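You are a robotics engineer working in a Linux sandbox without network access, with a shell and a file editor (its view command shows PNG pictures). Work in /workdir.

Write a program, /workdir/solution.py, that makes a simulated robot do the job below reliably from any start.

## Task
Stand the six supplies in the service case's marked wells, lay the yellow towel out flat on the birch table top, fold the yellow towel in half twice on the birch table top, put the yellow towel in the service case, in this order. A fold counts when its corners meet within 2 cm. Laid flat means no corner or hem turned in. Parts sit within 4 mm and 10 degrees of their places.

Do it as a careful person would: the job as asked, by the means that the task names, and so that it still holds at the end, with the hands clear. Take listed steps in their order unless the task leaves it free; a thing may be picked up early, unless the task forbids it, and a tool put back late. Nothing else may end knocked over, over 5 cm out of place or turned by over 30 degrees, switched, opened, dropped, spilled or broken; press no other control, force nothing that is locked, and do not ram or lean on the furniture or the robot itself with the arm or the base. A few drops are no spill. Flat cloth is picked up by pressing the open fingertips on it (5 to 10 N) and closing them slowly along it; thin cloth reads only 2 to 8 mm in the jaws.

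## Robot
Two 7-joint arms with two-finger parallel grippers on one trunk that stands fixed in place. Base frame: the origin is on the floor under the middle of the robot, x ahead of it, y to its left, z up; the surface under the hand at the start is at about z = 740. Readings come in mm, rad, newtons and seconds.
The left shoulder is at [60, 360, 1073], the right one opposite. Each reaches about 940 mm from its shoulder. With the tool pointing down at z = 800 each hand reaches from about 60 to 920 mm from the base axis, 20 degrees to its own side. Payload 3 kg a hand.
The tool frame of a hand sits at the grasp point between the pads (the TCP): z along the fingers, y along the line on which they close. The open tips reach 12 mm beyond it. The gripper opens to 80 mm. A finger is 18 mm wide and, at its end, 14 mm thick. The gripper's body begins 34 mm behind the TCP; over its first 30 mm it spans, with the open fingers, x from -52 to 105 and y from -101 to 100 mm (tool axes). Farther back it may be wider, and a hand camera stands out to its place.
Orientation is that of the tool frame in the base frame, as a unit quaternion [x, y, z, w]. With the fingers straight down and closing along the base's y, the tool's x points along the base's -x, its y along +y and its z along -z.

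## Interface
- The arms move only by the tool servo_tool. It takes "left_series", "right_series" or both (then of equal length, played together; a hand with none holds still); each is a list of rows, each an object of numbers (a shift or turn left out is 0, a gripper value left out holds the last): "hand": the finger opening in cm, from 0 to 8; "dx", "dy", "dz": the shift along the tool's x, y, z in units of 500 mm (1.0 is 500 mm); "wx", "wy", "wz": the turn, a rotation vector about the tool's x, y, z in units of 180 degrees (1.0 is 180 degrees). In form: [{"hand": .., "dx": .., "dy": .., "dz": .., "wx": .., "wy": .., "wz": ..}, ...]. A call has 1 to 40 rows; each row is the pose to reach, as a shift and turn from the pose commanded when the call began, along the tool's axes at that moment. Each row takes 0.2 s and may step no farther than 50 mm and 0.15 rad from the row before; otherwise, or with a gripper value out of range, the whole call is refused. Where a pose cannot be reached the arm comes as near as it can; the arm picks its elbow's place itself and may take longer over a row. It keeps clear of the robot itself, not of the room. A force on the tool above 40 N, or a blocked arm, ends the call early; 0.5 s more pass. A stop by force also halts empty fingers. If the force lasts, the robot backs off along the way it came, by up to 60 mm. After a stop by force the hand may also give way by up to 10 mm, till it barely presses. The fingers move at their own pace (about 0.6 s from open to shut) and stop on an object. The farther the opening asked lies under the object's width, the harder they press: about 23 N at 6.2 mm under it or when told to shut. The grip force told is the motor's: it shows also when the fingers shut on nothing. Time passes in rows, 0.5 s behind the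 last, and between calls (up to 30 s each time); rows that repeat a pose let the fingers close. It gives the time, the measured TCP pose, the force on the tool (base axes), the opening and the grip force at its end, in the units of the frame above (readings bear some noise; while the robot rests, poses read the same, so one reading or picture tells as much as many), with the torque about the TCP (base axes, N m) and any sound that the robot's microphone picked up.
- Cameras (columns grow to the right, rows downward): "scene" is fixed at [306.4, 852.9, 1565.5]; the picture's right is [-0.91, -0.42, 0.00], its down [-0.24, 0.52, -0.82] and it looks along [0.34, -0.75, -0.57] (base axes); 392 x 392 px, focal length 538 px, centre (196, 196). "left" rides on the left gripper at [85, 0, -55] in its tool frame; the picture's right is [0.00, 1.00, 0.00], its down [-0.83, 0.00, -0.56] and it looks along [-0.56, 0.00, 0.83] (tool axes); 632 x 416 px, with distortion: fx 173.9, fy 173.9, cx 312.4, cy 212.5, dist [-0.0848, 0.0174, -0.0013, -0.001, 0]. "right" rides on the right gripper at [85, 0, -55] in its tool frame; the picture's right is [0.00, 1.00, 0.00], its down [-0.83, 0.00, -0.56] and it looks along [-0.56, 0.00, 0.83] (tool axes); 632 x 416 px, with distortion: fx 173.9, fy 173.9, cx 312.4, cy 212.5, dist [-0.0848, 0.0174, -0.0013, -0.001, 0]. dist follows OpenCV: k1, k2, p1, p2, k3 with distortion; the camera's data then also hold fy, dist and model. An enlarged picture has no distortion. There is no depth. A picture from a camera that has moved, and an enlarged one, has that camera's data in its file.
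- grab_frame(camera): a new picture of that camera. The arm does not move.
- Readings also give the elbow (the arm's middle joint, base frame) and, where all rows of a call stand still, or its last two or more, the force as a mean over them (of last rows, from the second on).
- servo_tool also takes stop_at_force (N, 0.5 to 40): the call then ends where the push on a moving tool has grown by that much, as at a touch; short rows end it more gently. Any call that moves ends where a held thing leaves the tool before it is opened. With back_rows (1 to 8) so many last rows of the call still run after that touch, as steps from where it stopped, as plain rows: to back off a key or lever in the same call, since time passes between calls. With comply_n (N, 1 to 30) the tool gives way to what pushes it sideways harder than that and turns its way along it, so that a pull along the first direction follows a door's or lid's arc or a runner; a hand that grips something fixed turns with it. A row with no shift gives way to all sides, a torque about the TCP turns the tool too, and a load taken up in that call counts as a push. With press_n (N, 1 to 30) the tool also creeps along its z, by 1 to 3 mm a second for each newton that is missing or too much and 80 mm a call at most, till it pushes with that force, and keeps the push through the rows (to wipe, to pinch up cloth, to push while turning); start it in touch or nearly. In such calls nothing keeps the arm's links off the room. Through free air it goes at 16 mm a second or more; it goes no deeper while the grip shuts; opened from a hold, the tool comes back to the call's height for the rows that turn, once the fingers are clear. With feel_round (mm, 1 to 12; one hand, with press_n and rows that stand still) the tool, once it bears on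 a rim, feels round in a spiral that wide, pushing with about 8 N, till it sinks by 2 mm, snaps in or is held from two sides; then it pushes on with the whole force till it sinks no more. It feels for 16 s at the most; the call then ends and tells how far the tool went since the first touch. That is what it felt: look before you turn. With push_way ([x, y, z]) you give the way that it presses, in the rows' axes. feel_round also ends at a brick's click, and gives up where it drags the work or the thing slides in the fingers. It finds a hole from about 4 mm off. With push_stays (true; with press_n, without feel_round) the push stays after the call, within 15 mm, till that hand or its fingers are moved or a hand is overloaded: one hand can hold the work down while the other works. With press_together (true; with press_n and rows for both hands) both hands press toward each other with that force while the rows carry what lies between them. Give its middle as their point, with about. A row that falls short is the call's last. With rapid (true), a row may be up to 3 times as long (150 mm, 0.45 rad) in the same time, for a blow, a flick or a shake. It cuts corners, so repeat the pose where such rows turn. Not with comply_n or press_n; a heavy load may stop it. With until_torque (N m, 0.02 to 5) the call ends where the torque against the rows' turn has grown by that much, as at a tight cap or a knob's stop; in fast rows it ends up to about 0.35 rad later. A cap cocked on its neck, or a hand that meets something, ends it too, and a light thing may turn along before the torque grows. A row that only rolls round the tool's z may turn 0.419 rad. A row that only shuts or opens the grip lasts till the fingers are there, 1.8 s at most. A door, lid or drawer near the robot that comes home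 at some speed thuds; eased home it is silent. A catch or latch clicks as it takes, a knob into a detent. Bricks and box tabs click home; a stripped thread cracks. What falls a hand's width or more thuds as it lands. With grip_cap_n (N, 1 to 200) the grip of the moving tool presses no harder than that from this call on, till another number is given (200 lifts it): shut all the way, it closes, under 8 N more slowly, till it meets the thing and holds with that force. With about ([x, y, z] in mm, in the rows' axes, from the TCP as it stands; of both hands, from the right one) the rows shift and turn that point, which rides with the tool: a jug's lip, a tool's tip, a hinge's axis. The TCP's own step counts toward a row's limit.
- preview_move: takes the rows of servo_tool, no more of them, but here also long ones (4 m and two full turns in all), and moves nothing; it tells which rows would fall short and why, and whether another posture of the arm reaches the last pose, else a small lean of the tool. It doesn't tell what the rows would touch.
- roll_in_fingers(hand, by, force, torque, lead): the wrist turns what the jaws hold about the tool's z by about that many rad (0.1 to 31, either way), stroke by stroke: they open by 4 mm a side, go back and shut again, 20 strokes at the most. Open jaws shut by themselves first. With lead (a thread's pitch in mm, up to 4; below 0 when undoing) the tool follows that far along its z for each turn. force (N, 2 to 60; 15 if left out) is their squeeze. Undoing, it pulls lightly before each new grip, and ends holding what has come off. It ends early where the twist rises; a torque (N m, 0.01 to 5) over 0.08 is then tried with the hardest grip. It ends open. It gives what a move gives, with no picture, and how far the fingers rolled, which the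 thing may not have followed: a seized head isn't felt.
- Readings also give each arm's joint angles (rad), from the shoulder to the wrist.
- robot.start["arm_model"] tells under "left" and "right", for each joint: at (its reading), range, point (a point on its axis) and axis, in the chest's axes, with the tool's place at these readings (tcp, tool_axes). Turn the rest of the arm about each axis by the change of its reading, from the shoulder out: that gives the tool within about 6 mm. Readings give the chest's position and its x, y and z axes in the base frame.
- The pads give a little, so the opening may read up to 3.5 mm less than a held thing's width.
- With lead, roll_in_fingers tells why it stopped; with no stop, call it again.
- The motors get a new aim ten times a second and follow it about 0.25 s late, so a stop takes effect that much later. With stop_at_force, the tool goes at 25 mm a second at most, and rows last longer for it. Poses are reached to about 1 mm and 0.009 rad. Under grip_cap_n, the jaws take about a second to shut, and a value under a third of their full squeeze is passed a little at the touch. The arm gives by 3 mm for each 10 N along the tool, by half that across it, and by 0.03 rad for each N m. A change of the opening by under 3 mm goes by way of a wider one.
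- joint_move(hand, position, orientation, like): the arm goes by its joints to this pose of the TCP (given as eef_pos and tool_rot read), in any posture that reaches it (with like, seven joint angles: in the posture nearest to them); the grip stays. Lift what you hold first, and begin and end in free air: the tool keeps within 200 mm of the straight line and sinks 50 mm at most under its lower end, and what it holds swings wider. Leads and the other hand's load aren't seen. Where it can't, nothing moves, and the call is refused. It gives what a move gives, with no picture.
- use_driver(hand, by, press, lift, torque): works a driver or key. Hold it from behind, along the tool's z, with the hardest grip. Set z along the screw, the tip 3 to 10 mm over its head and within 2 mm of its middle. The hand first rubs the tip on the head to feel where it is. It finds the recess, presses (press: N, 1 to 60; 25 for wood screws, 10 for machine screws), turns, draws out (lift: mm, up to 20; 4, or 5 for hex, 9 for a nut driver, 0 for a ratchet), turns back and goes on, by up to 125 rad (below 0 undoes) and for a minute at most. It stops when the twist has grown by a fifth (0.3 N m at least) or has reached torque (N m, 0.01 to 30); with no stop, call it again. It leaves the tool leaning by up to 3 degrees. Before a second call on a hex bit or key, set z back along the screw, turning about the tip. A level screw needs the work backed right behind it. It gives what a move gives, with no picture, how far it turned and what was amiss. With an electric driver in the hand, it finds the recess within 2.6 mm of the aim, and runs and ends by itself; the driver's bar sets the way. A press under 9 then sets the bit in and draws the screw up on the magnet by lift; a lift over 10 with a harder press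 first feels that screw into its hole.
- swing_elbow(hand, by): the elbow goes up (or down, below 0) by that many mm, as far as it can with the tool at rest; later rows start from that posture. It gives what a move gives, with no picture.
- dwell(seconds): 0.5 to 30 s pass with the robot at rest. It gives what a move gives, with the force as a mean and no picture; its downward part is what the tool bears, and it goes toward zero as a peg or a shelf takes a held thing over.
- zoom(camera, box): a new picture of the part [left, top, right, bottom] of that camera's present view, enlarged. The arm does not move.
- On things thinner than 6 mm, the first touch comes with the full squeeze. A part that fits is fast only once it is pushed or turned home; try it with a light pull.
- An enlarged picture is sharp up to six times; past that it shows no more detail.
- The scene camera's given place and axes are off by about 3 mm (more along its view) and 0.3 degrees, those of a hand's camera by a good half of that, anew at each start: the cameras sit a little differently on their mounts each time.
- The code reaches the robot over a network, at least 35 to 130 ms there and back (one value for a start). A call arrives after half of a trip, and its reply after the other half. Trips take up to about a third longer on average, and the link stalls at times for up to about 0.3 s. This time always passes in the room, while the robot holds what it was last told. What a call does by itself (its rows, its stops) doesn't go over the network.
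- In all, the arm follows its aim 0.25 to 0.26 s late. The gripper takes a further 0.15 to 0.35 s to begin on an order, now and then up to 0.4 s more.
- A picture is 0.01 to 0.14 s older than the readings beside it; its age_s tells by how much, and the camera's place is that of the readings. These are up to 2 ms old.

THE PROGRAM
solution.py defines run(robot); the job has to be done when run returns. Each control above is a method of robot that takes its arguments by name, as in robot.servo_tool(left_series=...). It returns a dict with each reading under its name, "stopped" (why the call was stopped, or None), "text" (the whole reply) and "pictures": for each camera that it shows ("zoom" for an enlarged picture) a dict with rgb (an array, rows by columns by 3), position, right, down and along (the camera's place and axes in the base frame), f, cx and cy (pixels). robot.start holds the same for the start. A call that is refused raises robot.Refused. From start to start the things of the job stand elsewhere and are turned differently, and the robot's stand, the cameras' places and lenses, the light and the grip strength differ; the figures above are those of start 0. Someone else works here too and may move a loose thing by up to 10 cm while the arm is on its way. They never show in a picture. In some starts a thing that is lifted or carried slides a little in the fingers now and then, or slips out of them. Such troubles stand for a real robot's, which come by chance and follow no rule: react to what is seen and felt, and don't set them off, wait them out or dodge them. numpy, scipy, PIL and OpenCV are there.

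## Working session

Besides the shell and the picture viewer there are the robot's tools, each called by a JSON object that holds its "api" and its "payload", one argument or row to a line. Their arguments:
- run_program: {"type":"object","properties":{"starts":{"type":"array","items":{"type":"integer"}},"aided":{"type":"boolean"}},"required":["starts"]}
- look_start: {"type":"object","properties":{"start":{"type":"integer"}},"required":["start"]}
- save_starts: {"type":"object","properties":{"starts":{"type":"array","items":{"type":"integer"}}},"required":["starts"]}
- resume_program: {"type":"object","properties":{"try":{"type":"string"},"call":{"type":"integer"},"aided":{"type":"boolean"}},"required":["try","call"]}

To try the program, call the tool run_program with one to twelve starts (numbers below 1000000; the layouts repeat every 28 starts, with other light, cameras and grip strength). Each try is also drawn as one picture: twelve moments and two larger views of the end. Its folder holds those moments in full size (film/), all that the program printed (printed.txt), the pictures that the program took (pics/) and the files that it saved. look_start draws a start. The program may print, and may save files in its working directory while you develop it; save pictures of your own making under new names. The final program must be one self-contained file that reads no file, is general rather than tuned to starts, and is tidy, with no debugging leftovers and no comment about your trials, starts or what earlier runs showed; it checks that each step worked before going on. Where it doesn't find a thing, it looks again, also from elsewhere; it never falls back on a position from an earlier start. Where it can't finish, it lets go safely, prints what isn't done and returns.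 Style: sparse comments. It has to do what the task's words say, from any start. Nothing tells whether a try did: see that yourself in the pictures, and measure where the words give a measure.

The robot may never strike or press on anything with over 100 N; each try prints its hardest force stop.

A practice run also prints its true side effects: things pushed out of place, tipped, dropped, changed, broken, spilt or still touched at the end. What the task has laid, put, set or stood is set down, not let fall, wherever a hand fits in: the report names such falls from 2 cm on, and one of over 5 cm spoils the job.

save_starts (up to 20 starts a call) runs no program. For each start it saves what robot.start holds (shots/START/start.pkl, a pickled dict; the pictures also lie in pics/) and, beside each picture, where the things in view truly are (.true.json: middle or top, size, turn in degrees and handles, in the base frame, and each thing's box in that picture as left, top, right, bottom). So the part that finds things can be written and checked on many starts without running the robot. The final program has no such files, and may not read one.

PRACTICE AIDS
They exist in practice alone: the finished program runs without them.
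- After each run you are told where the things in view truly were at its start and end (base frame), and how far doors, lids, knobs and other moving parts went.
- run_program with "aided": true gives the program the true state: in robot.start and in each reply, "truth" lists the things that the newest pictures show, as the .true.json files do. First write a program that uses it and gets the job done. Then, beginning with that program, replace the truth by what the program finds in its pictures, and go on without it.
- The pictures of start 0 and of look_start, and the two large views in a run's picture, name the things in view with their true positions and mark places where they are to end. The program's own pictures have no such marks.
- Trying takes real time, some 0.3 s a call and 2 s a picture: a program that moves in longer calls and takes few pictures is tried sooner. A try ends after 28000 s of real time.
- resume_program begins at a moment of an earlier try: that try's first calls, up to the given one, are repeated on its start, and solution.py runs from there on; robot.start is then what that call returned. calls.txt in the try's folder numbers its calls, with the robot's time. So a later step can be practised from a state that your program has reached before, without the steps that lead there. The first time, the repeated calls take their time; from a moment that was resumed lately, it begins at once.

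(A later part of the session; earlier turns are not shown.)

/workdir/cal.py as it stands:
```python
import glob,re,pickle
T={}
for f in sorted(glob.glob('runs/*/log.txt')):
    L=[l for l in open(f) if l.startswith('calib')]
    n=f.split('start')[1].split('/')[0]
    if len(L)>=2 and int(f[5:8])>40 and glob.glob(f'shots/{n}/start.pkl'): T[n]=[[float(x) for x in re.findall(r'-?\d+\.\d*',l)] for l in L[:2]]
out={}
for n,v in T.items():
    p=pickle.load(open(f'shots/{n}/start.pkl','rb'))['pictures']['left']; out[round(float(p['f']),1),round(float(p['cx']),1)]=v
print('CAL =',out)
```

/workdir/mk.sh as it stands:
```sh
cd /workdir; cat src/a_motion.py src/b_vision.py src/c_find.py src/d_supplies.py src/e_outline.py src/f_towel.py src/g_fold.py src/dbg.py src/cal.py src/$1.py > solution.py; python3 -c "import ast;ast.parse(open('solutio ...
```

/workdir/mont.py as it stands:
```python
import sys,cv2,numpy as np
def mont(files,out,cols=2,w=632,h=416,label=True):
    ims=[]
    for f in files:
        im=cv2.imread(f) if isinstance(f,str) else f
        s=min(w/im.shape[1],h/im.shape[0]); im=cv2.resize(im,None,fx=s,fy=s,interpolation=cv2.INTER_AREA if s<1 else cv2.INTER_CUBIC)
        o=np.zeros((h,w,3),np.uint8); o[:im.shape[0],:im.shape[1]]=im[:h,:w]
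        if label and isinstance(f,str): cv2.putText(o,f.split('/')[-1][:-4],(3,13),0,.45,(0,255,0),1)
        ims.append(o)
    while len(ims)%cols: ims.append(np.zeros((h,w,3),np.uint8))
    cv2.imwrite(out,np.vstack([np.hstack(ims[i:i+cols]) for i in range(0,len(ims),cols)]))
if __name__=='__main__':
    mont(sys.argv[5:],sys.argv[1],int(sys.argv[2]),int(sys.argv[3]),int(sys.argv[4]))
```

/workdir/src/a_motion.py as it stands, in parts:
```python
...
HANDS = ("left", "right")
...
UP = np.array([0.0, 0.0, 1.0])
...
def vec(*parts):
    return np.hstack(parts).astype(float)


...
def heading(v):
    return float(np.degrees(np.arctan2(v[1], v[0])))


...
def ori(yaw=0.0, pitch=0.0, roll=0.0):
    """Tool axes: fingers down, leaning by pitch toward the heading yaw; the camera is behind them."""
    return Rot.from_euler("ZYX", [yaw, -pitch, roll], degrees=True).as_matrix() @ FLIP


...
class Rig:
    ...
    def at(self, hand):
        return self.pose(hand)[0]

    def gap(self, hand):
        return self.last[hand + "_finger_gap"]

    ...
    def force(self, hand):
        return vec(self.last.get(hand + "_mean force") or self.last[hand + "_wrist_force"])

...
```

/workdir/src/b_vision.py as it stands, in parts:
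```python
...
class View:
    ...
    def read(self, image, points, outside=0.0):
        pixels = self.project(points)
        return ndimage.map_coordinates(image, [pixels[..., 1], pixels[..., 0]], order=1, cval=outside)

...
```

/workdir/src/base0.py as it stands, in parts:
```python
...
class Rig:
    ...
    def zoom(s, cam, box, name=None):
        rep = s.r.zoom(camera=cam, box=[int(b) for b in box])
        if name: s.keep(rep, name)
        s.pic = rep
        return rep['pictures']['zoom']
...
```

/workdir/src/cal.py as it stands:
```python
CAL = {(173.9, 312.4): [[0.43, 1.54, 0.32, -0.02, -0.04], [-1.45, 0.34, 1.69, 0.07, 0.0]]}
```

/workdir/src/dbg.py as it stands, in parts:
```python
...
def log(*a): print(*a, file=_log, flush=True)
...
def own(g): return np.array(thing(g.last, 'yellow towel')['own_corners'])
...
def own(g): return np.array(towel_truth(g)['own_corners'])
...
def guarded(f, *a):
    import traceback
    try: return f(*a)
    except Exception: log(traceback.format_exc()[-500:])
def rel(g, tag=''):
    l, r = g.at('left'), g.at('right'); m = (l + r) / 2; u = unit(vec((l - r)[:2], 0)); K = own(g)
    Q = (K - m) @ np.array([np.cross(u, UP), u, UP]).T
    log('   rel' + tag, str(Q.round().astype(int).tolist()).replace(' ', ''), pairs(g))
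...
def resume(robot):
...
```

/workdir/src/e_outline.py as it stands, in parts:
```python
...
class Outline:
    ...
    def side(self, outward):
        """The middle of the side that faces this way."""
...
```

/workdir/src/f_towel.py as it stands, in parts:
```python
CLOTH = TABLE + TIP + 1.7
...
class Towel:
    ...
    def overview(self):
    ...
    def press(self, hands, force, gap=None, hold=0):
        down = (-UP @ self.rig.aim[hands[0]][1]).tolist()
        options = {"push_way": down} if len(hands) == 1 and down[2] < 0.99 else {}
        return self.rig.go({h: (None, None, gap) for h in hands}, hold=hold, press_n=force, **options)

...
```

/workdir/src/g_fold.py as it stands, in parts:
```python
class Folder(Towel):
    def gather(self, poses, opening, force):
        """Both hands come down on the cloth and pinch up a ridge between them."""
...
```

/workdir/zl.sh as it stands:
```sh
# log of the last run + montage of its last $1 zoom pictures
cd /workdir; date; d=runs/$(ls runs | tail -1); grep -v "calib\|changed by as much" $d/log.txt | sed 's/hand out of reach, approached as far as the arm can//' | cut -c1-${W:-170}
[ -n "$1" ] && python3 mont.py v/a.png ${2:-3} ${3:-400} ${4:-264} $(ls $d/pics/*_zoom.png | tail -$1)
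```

View /workdir/v/a.png

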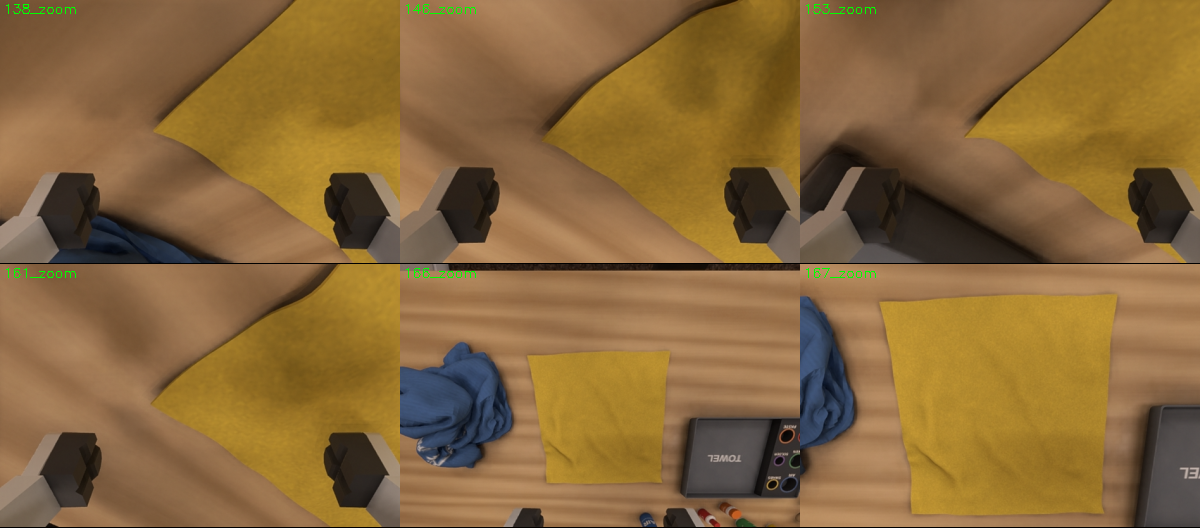

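```bash
cd /workdir
cat > src/e13.py <<'EOF'
def run(robot):
    robot, g, e, case = resume(robot)
    T = Folder(g, e, case)
    def go():
        T.where = vec(394, 41)
        o = T.overview()
        far, near = o.side(vec(1, 0)), o.side(vec(-1, 0))
        log(far, near)
        poses = {'left': (vec(far.tip + 14 * far.inward, CLOTH + 1.5), ori(heading(near.tip - far.tip))),
                 'right': (vec(near.tip + 7 * near.inward, CLOTH + 3.5), ori(heading(far.tip - near.tip), 18))}
        T.gather(poses, 80, 8)
        for h in HANDS: robot.zoom(camera=h, box=[162, 150, 462, 350])
        for G in (80, 70):
            T.press(HANDS, 8, G); rel(g, ' open')
            T.press(HANDS, 8, 0); rel(g, ' shut'); log([g.gap(h) for h in HANDS])
        for h in HANDS: robot.zoom(camera=h, box=[162, 150, 462, 350])
        g.go({h: (g.aim[h][0] + 160 * UP, None, None) for h in HANDS}, step=15, hold=5); rel(g, ' hang')
        for h in HANDS: robot.zoom(camera=h, box=[162, 100, 462, 300])
    guarded(go)
EOF
sh mk.sh e13
```

```text
(no output)
```

{"api": "resume_program", "payload": {
  "try": "047_start4",
  "call": 118,
  "aided": true
}}

```text
start 4: the program ran to its end; ended at 306 s after 25 calls; force stops 0; side effects: call towel is still touched; picture: runs/049_start4/film.png
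truly, at the start (base frame, mm): air duster can middle [796.0, -143.0, 789.0], turned 12.0 degrees; screen cleaner bottle middle [811.0, 134.0, 781.0], turned -53.0 degrees; foam swab tube middle [826.0, 222.0, 782.0], turned -25.0 degrees; thermal paste jar middle [760.0, 75.0, 763.0], turned -78.0 degrees; fan oil bottle middle [777.0, 15.0, 773.0], turned 127.0 degrees; solder coil tube middle [784.0, -43.0, 776.0], turned 68.0 degrees; yellow towel middle [615.0, -237.0, 760.0], its own corners [[726.0, -203.0, 745.0], [685.0, -253.0, 741.0], [579.0, -325.0, 741.0], [537.0, -125.0, 759.0]], 25% lying open; birch table top top [661.0, 15.0, 740.0], turned 90.0 degrees; service case top [621.0, 47.0, 747.0], turned 90.0 degrees; service case middle [621.0, 90.0, 756.0], turned -90.0 degrees; tube shield middle [739.0, 305.0, 771.0], turned -90.0 degrees; fuse cap middle [683.0, 305.0, 753.0], turned -90.0 degrees; amplifier knob middle [627.0, 305.0, 749.0], turned -110.0 degrees; amplifier knob middle [571.0, 305.0, 749.0], turned -65.0 degrees; tube shield middle [795.0, 305.0, 771.0], turned -90.0 degrees; amplifier knob middle [627.0, 365.0, 749.0], turned -30.0 degrees
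truly, at the end (base frame, mm): air duster can middle [796.0, -143.0, 789.0], turned 12.0 degrees; screen cleaner bottle middle [811.0, 134.0, 781.0], turned -53.0 degrees; foam swab tube middle [826.0, 222.0, 782.0], turned -25.0 degrees; thermal paste jar middle [760.0, 75.0, 763.0], turned -78.0 degrees; fan oil bottle middle [777.0, 15.0, 773.0], turned 127.0 degrees; solder coil tube middle [784.0, -43.0, 776.0], turned 68.0 degrees; yellow towel middle [393.0, 41.0, 844.0], its own corners [[471.0, 65.0, 773.0], [456.0, 13.0, 783.0], [431.0, 42.0, 742.0], [466.0, 39.0, 772.0]], 7% lying open; birch table top top [661.0, 15.0, 740.0], turned 90.0 degrees; service case top [621.0, 47.0, 747.0], turned 90.0 degrees; service case middle [621.0, 90.0, 756.0], turned -90.0 degrees; amplifier knob middle [571.0, 305.0, 749.0], turned -65.0 degrees; amplifier knob middle [627.0, 305.0, 749.0], turned -110.0 degrees; amplifier knob middle [571.0, 365.0, 749.0], turned -130.0 degrees; fuse cap middle [683.0, 305.0, 753.0], turned -90.0 degrees; amplifier knob middle [627.0, 365.0, 749.0], turned -30.0 degrees; tube shield middle [739.0, 305.0, 771.0], turned -90.0 degrees
```

```bash
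cd /workdir && tail -2 runs/047_start4/calls.txt; W=260 sh zl.sh 6
```

```text
117 264.9 s zoom
118 265.0 s zoom
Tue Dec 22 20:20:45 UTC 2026
view[7] t=267.3 area=0.500 own=[[464,204,748],[462,-106,757],[465,-120,741],[461,196,741]] open=0.5 top=757.0 
Hold(tip=array([472.42463637,  43.78163825]), inward=array([-9.99999954e-01, -3.01978735e-04]), worth=np.float64(323.28790114179975)) Hold(tip=array([316.51643039,  40.53568516]), inward=array([0.99996372, 0.00851771]), worth=np.float64(309.54479597423693))
 gather [[1.2, 0.0, -0.7], [3.6, -0.5, -1.3]] [6.6, 6.6]
   rel [[-127,77,-8],[113,69,2],[142,64,-14],[-124,74,-14]] pairs=[240,266,33,8,269,238]
   rel open [[-156,75,-2],[143,70,2],[170,66,-14],[-143,81,-14]] pairs=[299,313,32,19,326,286]
   rel shut [[-125,79,-7],[115,68,2],[147,58,-14],[-119,79,-14]] pairs=[240,266,37,9,272,235]
[5.2, 3.8]
   rel open [[-153,78,-2],[143,70,1],[173,61,-14],[-142,82,-14]] pairs=[296,315,34,17,326,285]
   rel shut [[-125,80,-7],[117,67,2],[147,59,-14],[-119,80,-14]] pairs=[242,266,35,9,272,237]
[4.5, 4.1]
   rel hang [[-22,79,-138],[29,62,-129],[1,38,-169],[5,73,-139]] pairs=[55,46,55,27,56,29]
```

View /workdir/v/a.png

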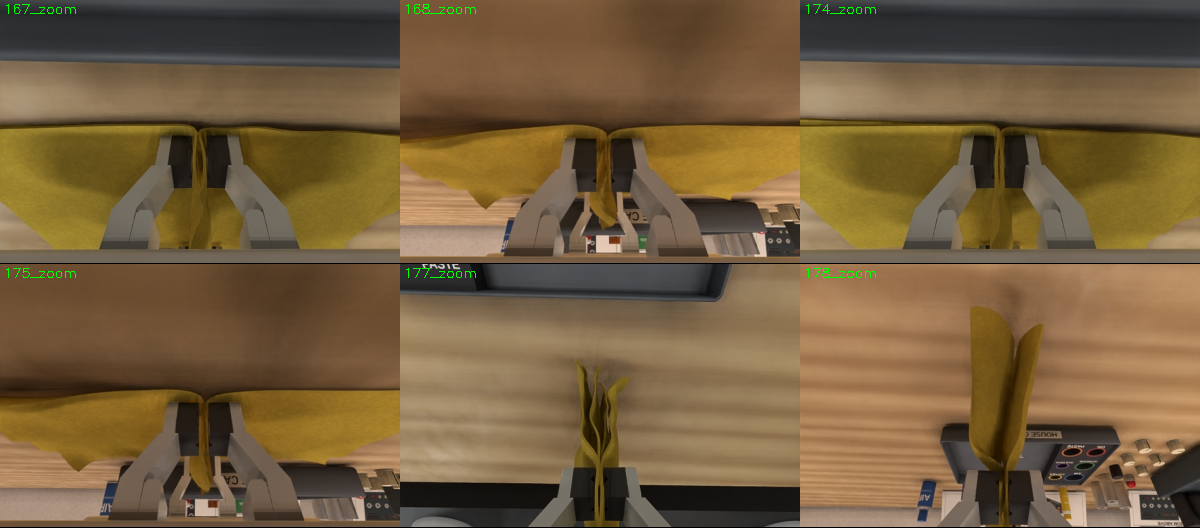

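```bash
cd /workdir && cat > src/e13.py <<'EOF'
def run(robot):
    robot, g, e, case = resume(robot)
    T = Folder(g, e, case)
    K0 = own(g)
    def show(tag):
        d = (own(g) - K0)[:, 1] * [-1, 1, 1, -1]
        log(tag, f'top {d[0]:.0f}+{d[1]:.0f} inner {d[3]:.0f}+{d[2]:.0f}', [g.gap(h) for h in HANDS], g.force('left').round(), g.last['left_moment'], g.last['time_s'])
    def go():
        T.press(HANDS, F, 80, hold=5); show('on')
        for G in STAGES:
            if G < 0: T.press(HANDS, F, None, hold=-G)
            else: T.press(HANDS, F, G)
            show(G)
    guarded(go)
F = 25
STAGES = (74, 68, 62, 56, 48, 36, 0)
EOF
sh mk.sh e13; sed -n 119,135p runs/049_start4/calls.txt | tr '\n' ';'
```

```text
119 264.6 s grab_frame;120 264.7 s grab_frame;121 264.8 s grab_frame;122 265.9 s dwell;123 267.3 s servo_tool;124 267.4 s zoom;125 267.5 s zoom;126 269.5 s servo_tool;127 270.9 s servo_tool;128 277.1 s servo_tool;129 278.7 s servo_tool;130 279.9 s servo_tool;131 281.7 s servo_tool;132 287.3 s servo_tool;133 287.4 s zoom;134 287.4 s zoom;135 289.1 s servo_tool;
```

{"api": "resume_program", "payload": {
  "try": "049_start4",
  "call": 130,
  "aided": true
}}

```text
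start 4: the program ran to its end; ended at 296 s after 12 calls; force stops 7, the hardest at 40 N; side effects: call towel is still touched; picture: runs/050_start4/film.png
truly, at the start (base frame, mm): air duster can middle [796.0, -143.0, 789.0], turned 12.0 degrees; screen cleaner bottle middle [811.0, 134.0, 781.0], turned -53.0 degrees; foam swab tube middle [826.0, 222.0, 782.0], turned -25.0 degrees; thermal paste jar middle [760.0, 75.0, 763.0], turned -78.0 degrees; fan oil bottle middle [777.0, 15.0, 773.0], turned 127.0 degrees; solder coil tube middle [784.0, -43.0, 776.0], turned 68.0 degrees; yellow towel middle [615.0, -237.0, 760.0], its own corners [[726.0, -203.0, 745.0], [685.0, -253.0, 741.0], [579.0, -325.0, 741.0], [537.0, -125.0, 759.0]], 25% lying open; birch table top top [661.0, 15.0, 740.0], turned 90.0 degrees; service case top [621.0, 47.0, 747.0], turned 90.0 degrees; service case middle [621.0, 90.0, 756.0], turned -90.0 degrees; tube shield middle [739.0, 305.0, 771.0], turned -90.0 degrees; fuse cap middle [683.0, 305.0, 753.0], turned -90.0 degrees; amplifier knob middle [627.0, 305.0, 749.0], turned -110.0 degrees; amplifier knob middle [571.0, 305.0, 749.0], turned -65.0 degrees; tube shield middle [795.0, 305.0, 771.0], turned -90.0 degrees; amplifier knob middle [627.0, 365.0, 749.0], turned -30.0 degrees
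truly, at the end (base frame, mm): air duster can middle [796.0, -143.0, 789.0], turned 12.0 degrees; screen cleaner bottle middle [811.0, 134.0, 781.0], turned -53.0 degrees; foam swab tube middle [826.0, 222.0, 782.0], turned -25.0 degrees; thermal paste jar middle [760.0, 75.0, 763.0], turned -78.0 degrees; fan oil bottle middle [777.0, 15.0, 773.0], turned 127.0 degrees; solder coil tube middle [784.0, -43.0, 776.0], turned 68.0 degrees; yellow towel middle [403.0, 43.0, 744.0], its own corners [[485.0, 171.0, 747.0], [458.0, -88.0, 756.0], [458.0, -104.0, 741.0], [482.0, 166.0, 741.0]], 43% lying open; birch table top top [661.0, 15.0, 740.0], turned 90.0 degrees; service case top [621.0, 47.0, 747.0], turned 90.0 degrees; service case middle [621.0, 90.0, 756.0], turned -90.0 degrees; amplifier knob middle [571.0, 305.0, 749.0], turned -65.0 degrees; amplifier knob middle [627.0, 305.0, 749.0], turned -110.0 degrees; fuse cap middle [683.0, 305.0, 753.0], turned -90.0 degrees; amplifier knob middle [571.0, 365.0, 749.0], turned -130.0 degrees; amplifier knob middle [627.0, 365.0, 749.0], turned -30.0 degrees; tube shield middle [739.0, 305.0, 771.0], turned -90.0 degrees
```

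```bash
cd /workdir && sh zl.sh; sed -i 's/^F = .*/F = 8/; s/^STAGES = .*/STAGES = (74, 68, -25, 62, -25, 56, 48, 36, 0)/' src/e13.py; sh mk.sh e13
```

```text
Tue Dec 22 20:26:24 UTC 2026
   [5] stopped in row 6 (left hand): the force on the tool passed its limit at 40 N (the readings are from after the stop); the commanded pose is now the measured one
on top 1+0 inner -0+0 [80.1, 80.0] [-2.  2. 14.] [-0.06, -0.01, 0.01] 283.0
   [6] stopped in row 1 (left hand): the force on the tool passed its limit at 40 N (the readings are from after the stop); the commanded pose is now the measured one
74 top 4+0 inner 4+1 [77.3, 77.6] [-2.  3.  8.] [-0.03, 0.04, 0.0] 284.5
   [7] stopped in row 1 (left hand): the force on the tool passed its limit at 40 N (the readings are from after the stop); the commanded pose is now the measured one
68 top 9+5 inner 7+4 [67.3, 67.8] [ 0. -0.  5.] [-0.05, -0.06, 0.03] 286.6
   [8] stopped in row 1 (left hand): the force on the tool passed its limit at 40 N (the readings are from after the stop); the commanded pose is now the measured one
62 top 13+6 inner 12+6 [61.0, 61.1] [-1.  2.  7.] [0.02, -0.01, -0.07] 288.8
   [9] stopped in row 1 (right hand): the force on the tool passed its limit at 40 N (the readings are from after the stop); the commanded pose is now the measured one
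56 top 18+7 inner 16+7 [54.3, 54.9] [-1.  2.  7.] [0.03, 0.05, 0.01] 291.2
   [10] stopped in row 1 (left hand): the force on the tool passed its limit at 40 N (the readings are from after the stop); the commanded pose is now the measured one
48 top 23+9 inner 21+9 [47.2, 51.3] [0. 0. 1.] [0.02, 0.03, 0.01] 293.9
   [11] the right wrist leant on something, up to 6 N
36 top 29+14 inner 28+13 [36.1, 36.0] [-7.  0. 23.] [0.22, -0.22, -0.01] 295.1
   [12] the right wrist leant on something, up to 6 N | stopped in row 1 (right hand): the force on the tool passed its limit at 40 N (the readings are from after the sto
0 top 33+18 inner 30+15 [26.3, 21.0] [-3.  1. 10.] [0.02, 0.11, 0.0] 295.9
```

{"api": "resume_program", "payload": {
  "try": "049_start4",
  "call": 130,
  "aided": true
}}

```text
start 4: the program ran to its end; ended at 310 s after 14 calls; force stops 0; side effects: call towel is still touched; picture: runs/051_start4/film.png
truly, at the start (base frame, mm): air duster can middle [796.0, -143.0, 789.0], turned 12.0 degrees; screen cleaner bottle middle [811.0, 134.0, 781.0], turned -53.0 degrees; foam swab tube middle [826.0, 222.0, 782.0], turned -25.0 degrees; thermal paste jar middle [760.0, 75.0, 763.0], turned -78.0 degrees; fan oil bottle middle [777.0, 15.0, 773.0], turned 127.0 degrees; solder coil tube middle [784.0, -43.0, 776.0], turned 68.0 degrees; yellow towel middle [615.0, -237.0, 760.0], its own corners [[726.0, -203.0, 745.0], [685.0, -253.0, 741.0], [579.0, -325.0, 741.0], [537.0, -125.0, 759.0]], 25% lying open; birch table top top [661.0, 15.0, 740.0], turned 90.0 degrees; service case top [621.0, 47.0, 747.0], turned 90.0 degrees; service case middle [621.0, 90.0, 756.0], turned -90.0 degrees; tube shield middle [739.0,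 305.0, 771.0], turned -90.0 degrees; fuse cap middle [683.0, 305.0, 753.0], turned -90.0 degrees; amplifier knob middle [627.0, 305.0, 749.0], turned -110.0 degrees; amplifier knob middle [571.0, 305.0, 749.0], turned -65.0 degrees; tube shield middle [795.0, 305.0, 771.0], turned -90.0 degrees; amplifier knob middle [627.0, 365.0, 749.0], turned -30.0 degrees
truly, at the end (base frame, mm): air duster can middle [796.0, -143.0, 789.0], turned 12.0 degrees; screen cleaner bottle middle [811.0, 134.0, 781.0], turned -53.0 degrees; foam swab tube middle [826.0, 222.0, 782.0], turned -25.0 degrees; thermal paste jar middle [760.0, 75.0, 763.0], turned -78.0 degrees; fan oil bottle middle [777.0, 15.0, 773.0], turned 127.0 degrees; solder coil tube middle [784.0, -43.0, 776.0], turned 68.0 degrees; yellow towel middle [394.0, 41.0, 745.0], its own corners [[467.0, 169.0, 748.0], [464.0, -70.0, 757.0], [459.0, -99.0, 741.0], [464.0, 167.0, 741.0]], 41% lying open; birch table top top [661.0, 15.0, 740.0], turned 90.0 degrees; service case top [621.0, 47.0, 747.0], turned 90.0 degrees; service case middle [621.0, 90.0, 756.0], turned -90.0 degrees; amplifier knob middle [571.0, 305.0, 749.0], turned -65.0 degrees; amplifier knob middle [627.0, 305.0, 749.0], turned -110.0 degrees; amplifier knob middle [571.0, 365.0, 749.0], turned -130.0 degrees; fuse cap middle [683.0, 305.0, 753.0], turned -90.0 degrees; amplifier knob middle [627.0, 365.0, 749.0], turned -30.0 degrees; tube shield middle [739.0, 305.0, 771.0], turned -90.0 degrees
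```

```bash
cd /workdir && sh zl.sh
```

```text
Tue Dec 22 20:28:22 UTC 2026
on top -0+0 inner -0+0 [80.1, 80.0] [-1.  1.  6.] [0.1, 0.02, -0.03] 283.1
74 top 4+3 inner 3+3 [73.6, 73.2] [-0.  1.  6.] [0.04, 0.03, 0.0] 284.9
68 top 7+7 inner 6+7 [66.3, 66.8] [-0.  0.  8.] [0.01, 0.04, -0.02] 285.8
-25 top 6+6 inner 6+6 [68.1, 68.0] [0. 0. 8.] [0.08, -0.01, -0.01] 291.6
62 top 9+9 inner 9+9 [63.5, 60.4] [0. 0. 7.] [-0.03, 0.0, -0.02] 293.1
-25 top 9+9 inner 9+9 [61.6, 65.1] [-0.  0.  8.] [0.06, 0.02, 0.0] 299.4
56 top 12+12 inner 12+12 [56.1, 55.8] [0. 0. 7.] [0.0, 0.02, 0.01] 301.5
48 top 17+16 inner 16+15 [48.0, 47.6] [ 0.  0. 10.] [0.01, 0.0, 0.02] 303.5
36 top 22+22 inner 21+21 [36.3, 35.4] [-0.  0. 10.] [0.03, 0.0, -0.02] 304.7
0 top 35+36 inner 29+21 [4.0, 4.4] [-0.  1.  8.] [0.03, 0.0, 0.01] 310.3
```

```bash
cd /workdir && python3 - <<'EOF'
s=open('src/e13.py').read()
s=s.replace("    guarded(go)","""        g.go({h: (g.at(h) + 2 * UP, None, None) for h in HANDS}, hold=1); show('up')
        for G in (26, 16, 8, 0):
            g.go({h: (None, None, G) for h in HANDS}); show(G)
        for h in HANDS: robot.zoom(camera=h, box=[222, 190, 402, 330])
        g.go({h: (g.aim[h][0] + 170 * UP, None, None) for h in HANDS}, step=15, hold=5); rel(g, ' hang')
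        robot.zoom(camera='left', box=[222, 140, 402, 300])
    guarded(go)""").replace("(74, 68, -25, 62, -25, 56, 48, 36, 0)","(62, 36)")
open('src/e13.py','w').write(s)
EOF
sh mk.sh e13
```

```text
(no output)
```

{"api": "resume_program", "payload": {
  "try": "049_start4",
  "call": 130,
  "aided": true
}}

```text
start 4: the program ran to its end; ended at 303 s after 16 calls; force stops 0; side effects: call towel is still touched; picture: runs/052_start4/film.png
truly, at the start (base frame, mm): air duster can middle [796.0, -143.0, 789.0], turned 12.0 degrees; screen cleaner bottle middle [811.0, 134.0, 781.0], turned -53.0 degrees; foam swab tube middle [826.0, 222.0, 782.0], turned -25.0 degrees; thermal paste jar middle [760.0, 75.0, 763.0], turned -78.0 degrees; fan oil bottle middle [777.0, 15.0, 773.0], turned 127.0 degrees; solder coil tube middle [784.0, -43.0, 776.0], turned 68.0 degrees; yellow towel middle [615.0, -237.0, 760.0], its own corners [[726.0, -203.0, 745.0], [685.0, -253.0, 741.0], [579.0, -325.0, 741.0], [537.0, -125.0, 759.0]], 25% lying open; birch table top top [661.0, 15.0, 740.0], turned 90.0 degrees; service case top [621.0, 47.0, 747.0], turned 90.0 degrees; service case middle [621.0, 90.0, 756.0], turned -90.0 degrees; tube shield middle [739.0, 305.0, 771.0], turned -90.0 degrees; fuse cap middle [683.0, 305.0, 753.0], turned -90.0 degrees; amplifier knob middle [627.0, 305.0, 749.0], turned -110.0 degrees; amplifier knob middle [571.0, 305.0, 749.0], turned -65.0 degrees; tube shield middle [795.0, 305.0, 771.0], turned -90.0 degrees; amplifier knob middle [627.0, 365.0, 749.0], turned -30.0 degrees
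truly, at the end (base frame, mm): air duster can middle [796.0, -143.0, 789.0], turned 12.0 degrees; screen cleaner bottle middle [811.0, 134.0, 781.0], turned -53.0 degrees; foam swab tube middle [826.0, 222.0, 782.0], turned -25.0 degrees; thermal paste jar middle [760.0, 75.0, 763.0], turned -78.0 degrees; fan oil bottle middle [777.0, 15.0, 773.0], turned 127.0 degrees; solder coil tube middle [784.0, -43.0, 776.0], turned 68.0 degrees; yellow towel middle [392.0, 39.0, 858.0], its own corners [[472.0, 62.0, 787.0], [458.0, 10.0, 799.0], [435.0, 41.0, 757.0], [466.0, 37.0, 787.0]], 7% lying open; birch table top top [661.0, 15.0, 740.0], turned 90.0 degrees; service case top [621.0, 47.0, 747.0], turned 90.0 degrees; service case middle [621.0, 90.0, 756.0], turned -90.0 degrees; amplifier knob middle [571.0, 305.0, 749.0], turned -65.0 degrees; amplifier knob middle [627.0, 305.0, 749.0], turned -110.0 degrees; amplifier knob middle [571.0, 365.0, 749.0], turned -130.0 degrees; fuse cap middle [683.0, 305.0, 753.0], turned -90.0 degrees; amplifier knob middle [627.0, 365.0, 749.0], turned -30.0 degrees; tube shield middle [739.0, 305.0, 771.0], turned -90.0 degrees
```

```bash
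cd /workdir && sh zl.sh 3
```

```text
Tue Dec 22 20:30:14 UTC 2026
on top -0+0 inner -0+0 [80.1, 80.0] [-1.  1.  6.] [0.1, 0.02, -0.03] 283.1
62 top 10+9 inner 9+9 [61.2, 60.7] [-0.  1.  7.] [-0.05, 0.03, -0.01] 284.5
36 top 23+23 inner 22+22 [35.7, 35.6] [ 0.  0. 10.] [-0.01, 0.02, 0.0] 287.2
up top 22+22 inner 22+22 [36.5, 34.3] [0. 1. 1.] [0.02, -0.02, 0.01] 288.7
26 top 23+26 inner 22+22 [26.3, 25.3] [-0.  0.  1.] [0.01, 0.0, 0.01] 294.3
16 top 26+26 inner 23+20 [15.0, 15.9] [-0.  0.  1.] [-0.01, -0.01, 0.0] 296.4
8 top 30+28 inner 26+18 [8.4, 7.6] [0. 0. 0.] [0.01, 0.05, 0.02] 297.9
0 top 32+29 inner 27+18 [4.2, 4.0] [ 0. -0.  0.] [0.01, 0.03, -0.01] 299.1
   rel hang [[-20,80,-139],[35,63,-127],[-2,41,-168],[4,73,-139]] pairs=[58,43,59,25,51,34]
```

View /workdir/v/a.png

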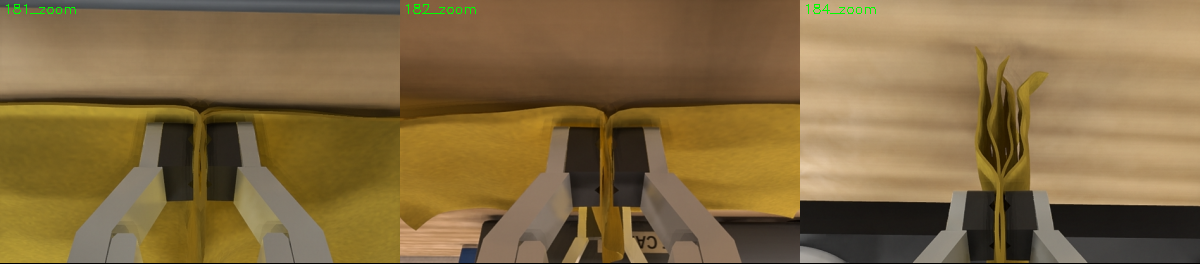

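```bash
cd /workdir && python3 - <<'EOF'
s=open('src/e13.py').read()
s=s.replace("    def go():","        robot.zoom(camera='left', box=[232, 235, 392, 375])\n    def go():")
s=s[:s.index("        for h in HANDS: robot.zoom")]+s[s.index("    guarded(go)"):]
s=s.replace("(62, 36)","(62, 48, 36)").replace("(26, 16, 8, 0)","(26, 18, 10, 0)")
open('src/e13.py','w').write(s)
EOF
sh mk.sh e13
```

```text
(no output)
```

{"api": "resume_program", "payload": {
  "try": "049_start4",
  "call": 130,
  "aided": true
}}

```text
start 4: the program ran to its end; ended at 303 s after 22 calls; force stops 0; side effects: call towel is still touched; picture: runs/053_start4/film.png
truly, at the start (base frame, mm): air duster can middle [796.0, -143.0, 789.0], turned 12.0 degrees; screen cleaner bottle middle [811.0, 134.0, 781.0], turned -53.0 degrees; foam swab tube middle [826.0, 222.0, 782.0], turned -25.0 degrees; thermal paste jar middle [760.0, 75.0, 763.0], turned -78.0 degrees; fan oil bottle middle [777.0, 15.0, 773.0], turned 127.0 degrees; solder coil tube middle [784.0, -43.0, 776.0], turned 68.0 degrees; yellow towel middle [615.0, -237.0, 760.0], its own corners [[726.0, -203.0, 745.0], [685.0, -253.0, 741.0], [579.0, -325.0, 741.0], [537.0, -125.0, 759.0]], 25% lying open; birch table top top [661.0, 15.0, 740.0], turned 90.0 degrees; service case top [621.0, 47.0, 747.0], turned 90.0 degrees; service case middle [621.0, 90.0, 756.0], turned -90.0 degrees; tube shield middle [739.0, 305.0, 771.0], turned -90.0 degrees; fuse cap middle [683.0, 305.0, 753.0], turned -90.0 degrees; amplifier knob middle [627.0, 305.0, 749.0], turned -110.0 degrees; amplifier knob middle [571.0, 305.0, 749.0], turned -65.0 degrees; tube shield middle [795.0, 305.0, 771.0], turned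 -90.0 degrees; amplifier knob middle [627.0, 365.0, 749.0], turned -30.0 degrees
truly, at the end (base frame, mm): air duster can middle [796.0, -143.0, 789.0], turned 12.0 degrees; screen cleaner bottle middle [811.0, 134.0, 781.0], turned -53.0 degrees; foam swab tube middle [826.0, 222.0, 782.0], turned -25.0 degrees; thermal paste jar middle [760.0, 75.0, 763.0], turned -78.0 degrees; fan oil bottle middle [777.0, 15.0, 773.0], turned 127.0 degrees; solder coil tube middle [784.0, -43.0, 776.0], turned 68.0 degrees; yellow towel middle [394.0, 40.0, 744.0], its own corners [[469.0, 171.0, 748.0], [463.0, -75.0, 757.0], [456.0, -103.0, 741.0], [465.0, 168.0, 741.0]], 41% lying open; birch table top top [661.0, 15.0, 740.0], turned 90.0 degrees; service case top [621.0, 47.0, 747.0], turned 90.0 degrees; service case middle [621.0, 90.0, 756.0], turned -90.0 degrees; amplifier knob middle [571.0, 305.0, 749.0], turned -65.0 degrees; amplifier knob middle [627.0, 305.0, 749.0], turned -110.0 degrees; amplifier knob middle [571.0, 365.0, 749.0], turned -130.0 degrees; fuse cap middle [683.0, 305.0, 753.0], turned -90.0 degrees; amplifier knob middle [627.0, 365.0, 749.0], turned -30.0 degrees; tube shield middle [739.0, 305.0, 771.0], turned -90.0 degrees
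```

```bash
cd /workdir && W=60 sh zl.sh 9 3 400 330
```

```text
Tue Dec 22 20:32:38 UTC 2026
on top -0+0 inner -0+0 [80.1, 80.0] [-1.  1.  6.] [0.1, 0.02
62 top 10+9 inner 9+9 [61.5, 64.0] [0. 0. 8.] [-0.03, 0.01, 
48 top 17+16 inner 16+16 [48.1, 48.1] [0. 0. 7.] [-0.01, 0.0
36 top 23+21 inner 21+21 [35.9, 35.9] [ 1. -0.  7.] [0.04, 0
up top 23+21 inner 21+21 [34.9, 35.4] [-0.  1.  2.] [0.03, -
26 top 24+25 inner 22+20 [24.9, 25.5] [-0.  0.  1.] [0.02, 0
18 top 26+29 inner 22+20 [18.3, 17.7] [-0.  0.  0.] [0.0, -0
10 top 31+33 inner 27+20 [9.1, 9.7] [-0.  0.  1.] [-0.01, -0
0 top 33+31 inner 28+17 [4.1, 3.7] [-0.  0.  0.] [0.04, -0.0
```

View /workdir/v/a.png

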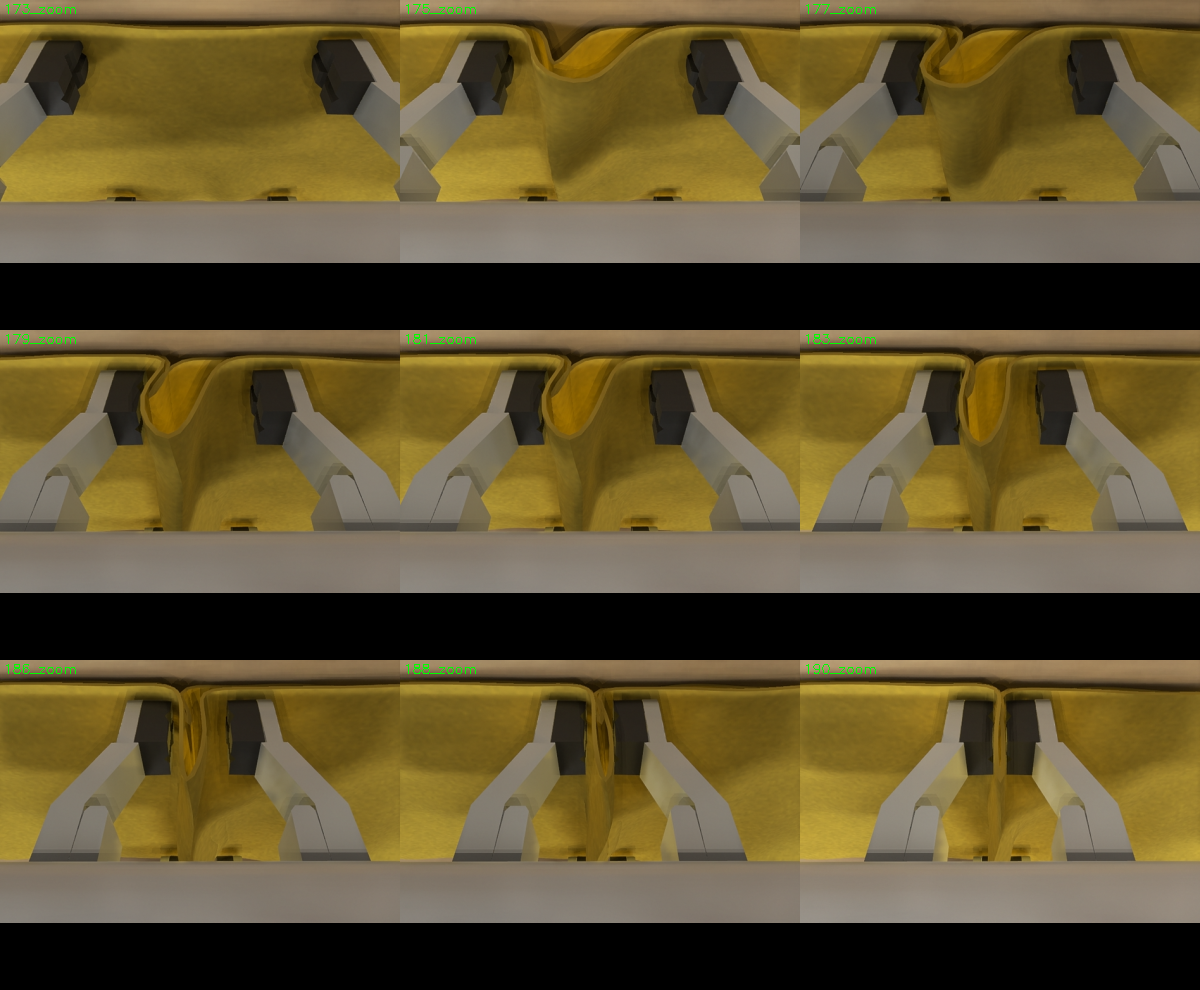

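```bash
cd /workdir
cat > src/e13.py <<'EOF'
def run(robot):
    robot, g, e, case = resume(robot)
    T = Folder(g, e, case)
    K0 = own(g)
    def show(tag):
        d = (own(g) - K0)[:, 1] * [-1, 1, 1, -1]
        log(tag, f'top {d[0]:.0f}+{d[1]:.0f} inner {d[3]:.0f}+{d[2]:.0f}', [g.gap(h) for h in HANDS], g.last['time_s'])
        robot.zoom(camera='left', box=[242, 240, 382, 330])
    def go():
        for k, (O, *S) in enumerate(STAGES):
            if k: g.go({h: (g.at(h) + 5 * UP, None, None) for h in HANDS})
            g.go({h: (None, None, O) for h in HANDS})
            T.press(HANDS, 8, O, hold=5)
            for G in S:
                T.press(HANDS, 8, G); show(G)
        g.go({h: (g.aim[h][0] + 170 * UP, None, None) for h in HANDS}, step=15, hold=5); rel(g, ' hang')
    guarded(go)
STAGES = ((48, 22), (80, 40, 0))
EOF
sh mk.sh e13
```

```text
(no output)
```

{"api": "resume_program", "payload": {
  "try": "049_start4",
  "call": 130,
  "aided": true
}}

```text
start 4: the program ran to its end; ended at 300 s after 16 calls; force stops 0; side effects: call towel is still touched; picture: runs/054_start4/film.png
truly, at the start (base frame, mm): air duster can middle [796.0, -143.0, 789.0], turned 12.0 degrees; screen cleaner bottle middle [811.0, 134.0, 781.0], turned -53.0 degrees; foam swab tube middle [826.0, 222.0, 782.0], turned -25.0 degrees; thermal paste jar middle [760.0, 75.0, 763.0], turned -78.0 degrees; fan oil bottle middle [777.0, 15.0, 773.0], turned 127.0 degrees; solder coil tube middle [784.0, -43.0, 776.0], turned 68.0 degrees; yellow towel middle [615.0, -237.0, 760.0], its own corners [[726.0, -203.0, 745.0], [685.0, -253.0, 741.0], [579.0, -325.0, 741.0], [537.0, -125.0, 759.0]], 25% lying open; birch table top top [661.0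, 15.0, 740.0], turned 90.0 degrees; service case top [621.0, 47.0, 747.0], turned 90.0 degrees; service case middle [621.0, 90.0, 756.0], turned -90.0 degrees; tube shield middle [739.0, 305.0, 771.0], turned -90.0 degrees; fuse cap middle [683.0, 305.0, 753.0], turned -90.0 degrees; amplifier knob middle [627.0, 305.0, 749.0], turned -110.0 degrees; amplifier knob middle [571.0, 305.0, 749.0], turned -65.0 degrees; tube shield middle [795.0, 305.0, 771.0], turned -90.0 degrees; amplifier knob middle [627.0, 365.0, 749.0], turned -30.0 degrees
truly, at the end (base frame, mm): air duster can middle [796.0, -143.0, 789.0], turned 12.0 degrees; screen cleaner bottle middle [811.0, 134.0, 781.0], turned -53.0 degrees; foam swab tube middle [826.0, 222.0, 782.0], turned -25.0 degrees; thermal paste jar middle [760.0, 75.0, 763.0], turned -78.0 degrees; fan oil bottle middle [777.0, 15.0, 773.0], turned 127.0 degrees; solder coil tube middle [784.0, -43.0, 776.0], turned 68.0 degrees; yellow towel middle [394.0, 41.0, 869.0], its own corners [[470.0, 65.0, 800.0], [461.0, 10.0, 811.0], [463.0, 39.0, 787.0], [455.0, 43.0, 786.0]], 6% lying open; birch table top top [661.0, 15.0, 740.0], turned 90.0 degrees; service case top [621.0, 47.0, 747.0], turned 90.0 degrees; service case middle [621.0, 90.0, 756.0], turned -90.0 degrees; amplifier knob middle [571.0, 305.0, 749.0], turned -65.0 degrees; amplifier knob middle [627.0, 305.0, 749.0], turned -110.0 degrees; amplifier knob middle [571.0, 365.0, 749.0], turned -130.0 degrees; fuse cap middle [683.0, 305.0, 753.0], turned -90.0 degrees; amplifier knob middle [627.0, 365.0, 749.0], turned -30.0 degrees; tube shield middle [739.0, 305.0, 771.0], turned -90.0 degrees
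```

```bash
cd /workdir && sh zl.sh 3
```

```text
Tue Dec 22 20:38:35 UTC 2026
22 top 13+12 inner 8+7 [24.2, 21.9] 287.4
40 top 32+30 inner 25+24 [39.7, 43.3] 295.0
0 top 50+46 inner 35+37 [4.4, 3.6] 296.3
   rel hang [[-23,77,-122],[33,68,-111],[5,69,-135],[-2,62,-137]] pairs=[58,11,37,30,32,44]
```

View /workdir/v/a.png

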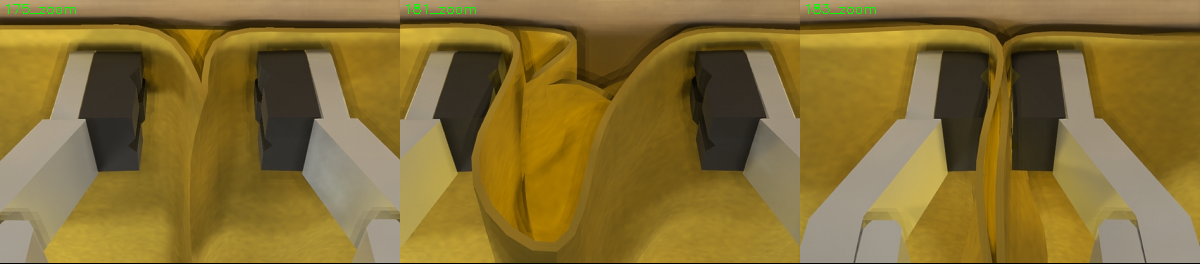

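```bash
cd /workdir
sed -i 's/^STAGES = .*/STAGES = ((60, 44, 28, 0),)/' src/e13.py; sh mk.sh e13
```

```text
(no output)
```

{"api": "resume_program", "payload": {
  "try": "049_start4",
  "call": 130,
  "aided": true
}}

```text
start 4: the program ran to its end; ended at 295 s after 13 calls; force stops 0; side effects: call towel is still touched; picture: runs/055_start4/film.png
truly, at the start (base frame, mm): air duster can middle [796.0, -143.0, 789.0], turned 12.0 degrees; screen cleaner bottle middle [811.0, 134.0, 781.0], turned -53.0 degrees; foam swab tube middle [826.0, 222.0, 782.0], turned -25.0 degrees; thermal paste jar middle [760.0, 75.0, 763.0], turned -78.0 degrees; fan oil bottle middle [777.0, 15.0, 773.0], turned 127.0 degrees; solder coil tube middle [784.0, -43.0, 776.0], turned 68.0 degrees; yellow towel middle [615.0, -237.0, 760.0], its own corners [[726.0, -203.0, 745.0], [685.0, -253.0, 741.0], [579.0, -325.0, 741.0], [537.0, -125.0, 759.0]], 25% lying open; birch table top top [661.0, 15.0, 740.0], turned 90.0 degrees; service case top [621.0, 47.0, 747.0], turned 90.0 degrees; service case middle [621.0, 90.0, 756.0], turned -90.0 degrees; tube shield middle [739.0, 305.0, 771.0], turned -90.0 degrees; fuse cap middle [683.0, 305.0, 753.0], turned -90.0 degrees; amplifier knob middle [627.0, 305.0, 749.0], turned -110.0 degrees; amplifier knob middle [571.0, 305.0, 749.0], turned -65.0 degrees; tube shield middle [795.0, 305.0, 771.0], turned -90.0 degrees; amplifier knob middle [627.0, 365.0, 749.0], turned -30.0 degrees
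truly, at the end (base frame, mm): air duster can middle [796.0, -143.0, 789.0], turned 12.0 degrees; screen cleaner bottle middle [811.0, 134.0, 781.0], turned -53.0 degrees; foam swab tube middle [826.0, 222.0, 782.0], turned -25.0 degrees; thermal paste jar middle [760.0, 75.0, 763.0], turned -78.0 degrees; fan oil bottle middle [777.0, 15.0, 773.0], turned 127.0 degrees; solder coil tube middle [784.0, -43.0, 776.0], turned 68.0 degrees; yellow towel middle [393.0, 40.0, 849.0], its own corners [[457.0, 60.0, 767.0], [463.0, 12.0, 792.0], [464.0, 34.0, 764.0], [452.0, 40.0, 767.0]], 9% lying open; birch table top top [661.0, 15.0, 740.0], turned 90.0 degrees; service case top [621.0, 47.0, 747.0], turned 90.0 degrees; service case middle [621.0, 90.0, 756.0], turned -90.0 degrees; amplifier knob middle [571.0, 305.0, 749.0], turned -65.0 degrees; amplifier knob middle [627.0, 305.0, 749.0], turned -110.0 degrees; amplifier knob middle [571.0, 365.0, 749.0], turned -130.0 degrees; fuse cap middle [683.0, 305.0, 753.0], turned -90.0 degrees; amplifier knob middle [627.0, 365.0, 749.0], turned -30.0 degrees; tube shield middle [739.0, 305.0, 771.0], turned -90.0 degrees
```

```bash
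cd /workdir && sh zl.sh 3 3 300 198
```

```text
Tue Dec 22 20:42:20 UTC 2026
44 top 9+9 inner 9+9 [44.0, 44.2] 286.2
28 top 17+17 inner 16+17 [28.1, 27.7] 288.4
0 top 23+28 inner 20+22 [4.4, 5.7] 291.0
   rel hang [[-17,64,-155],[31,69,-130],[9,70,-158],[3,59,-155]] pairs=[54,14,36,21,27,39]
```

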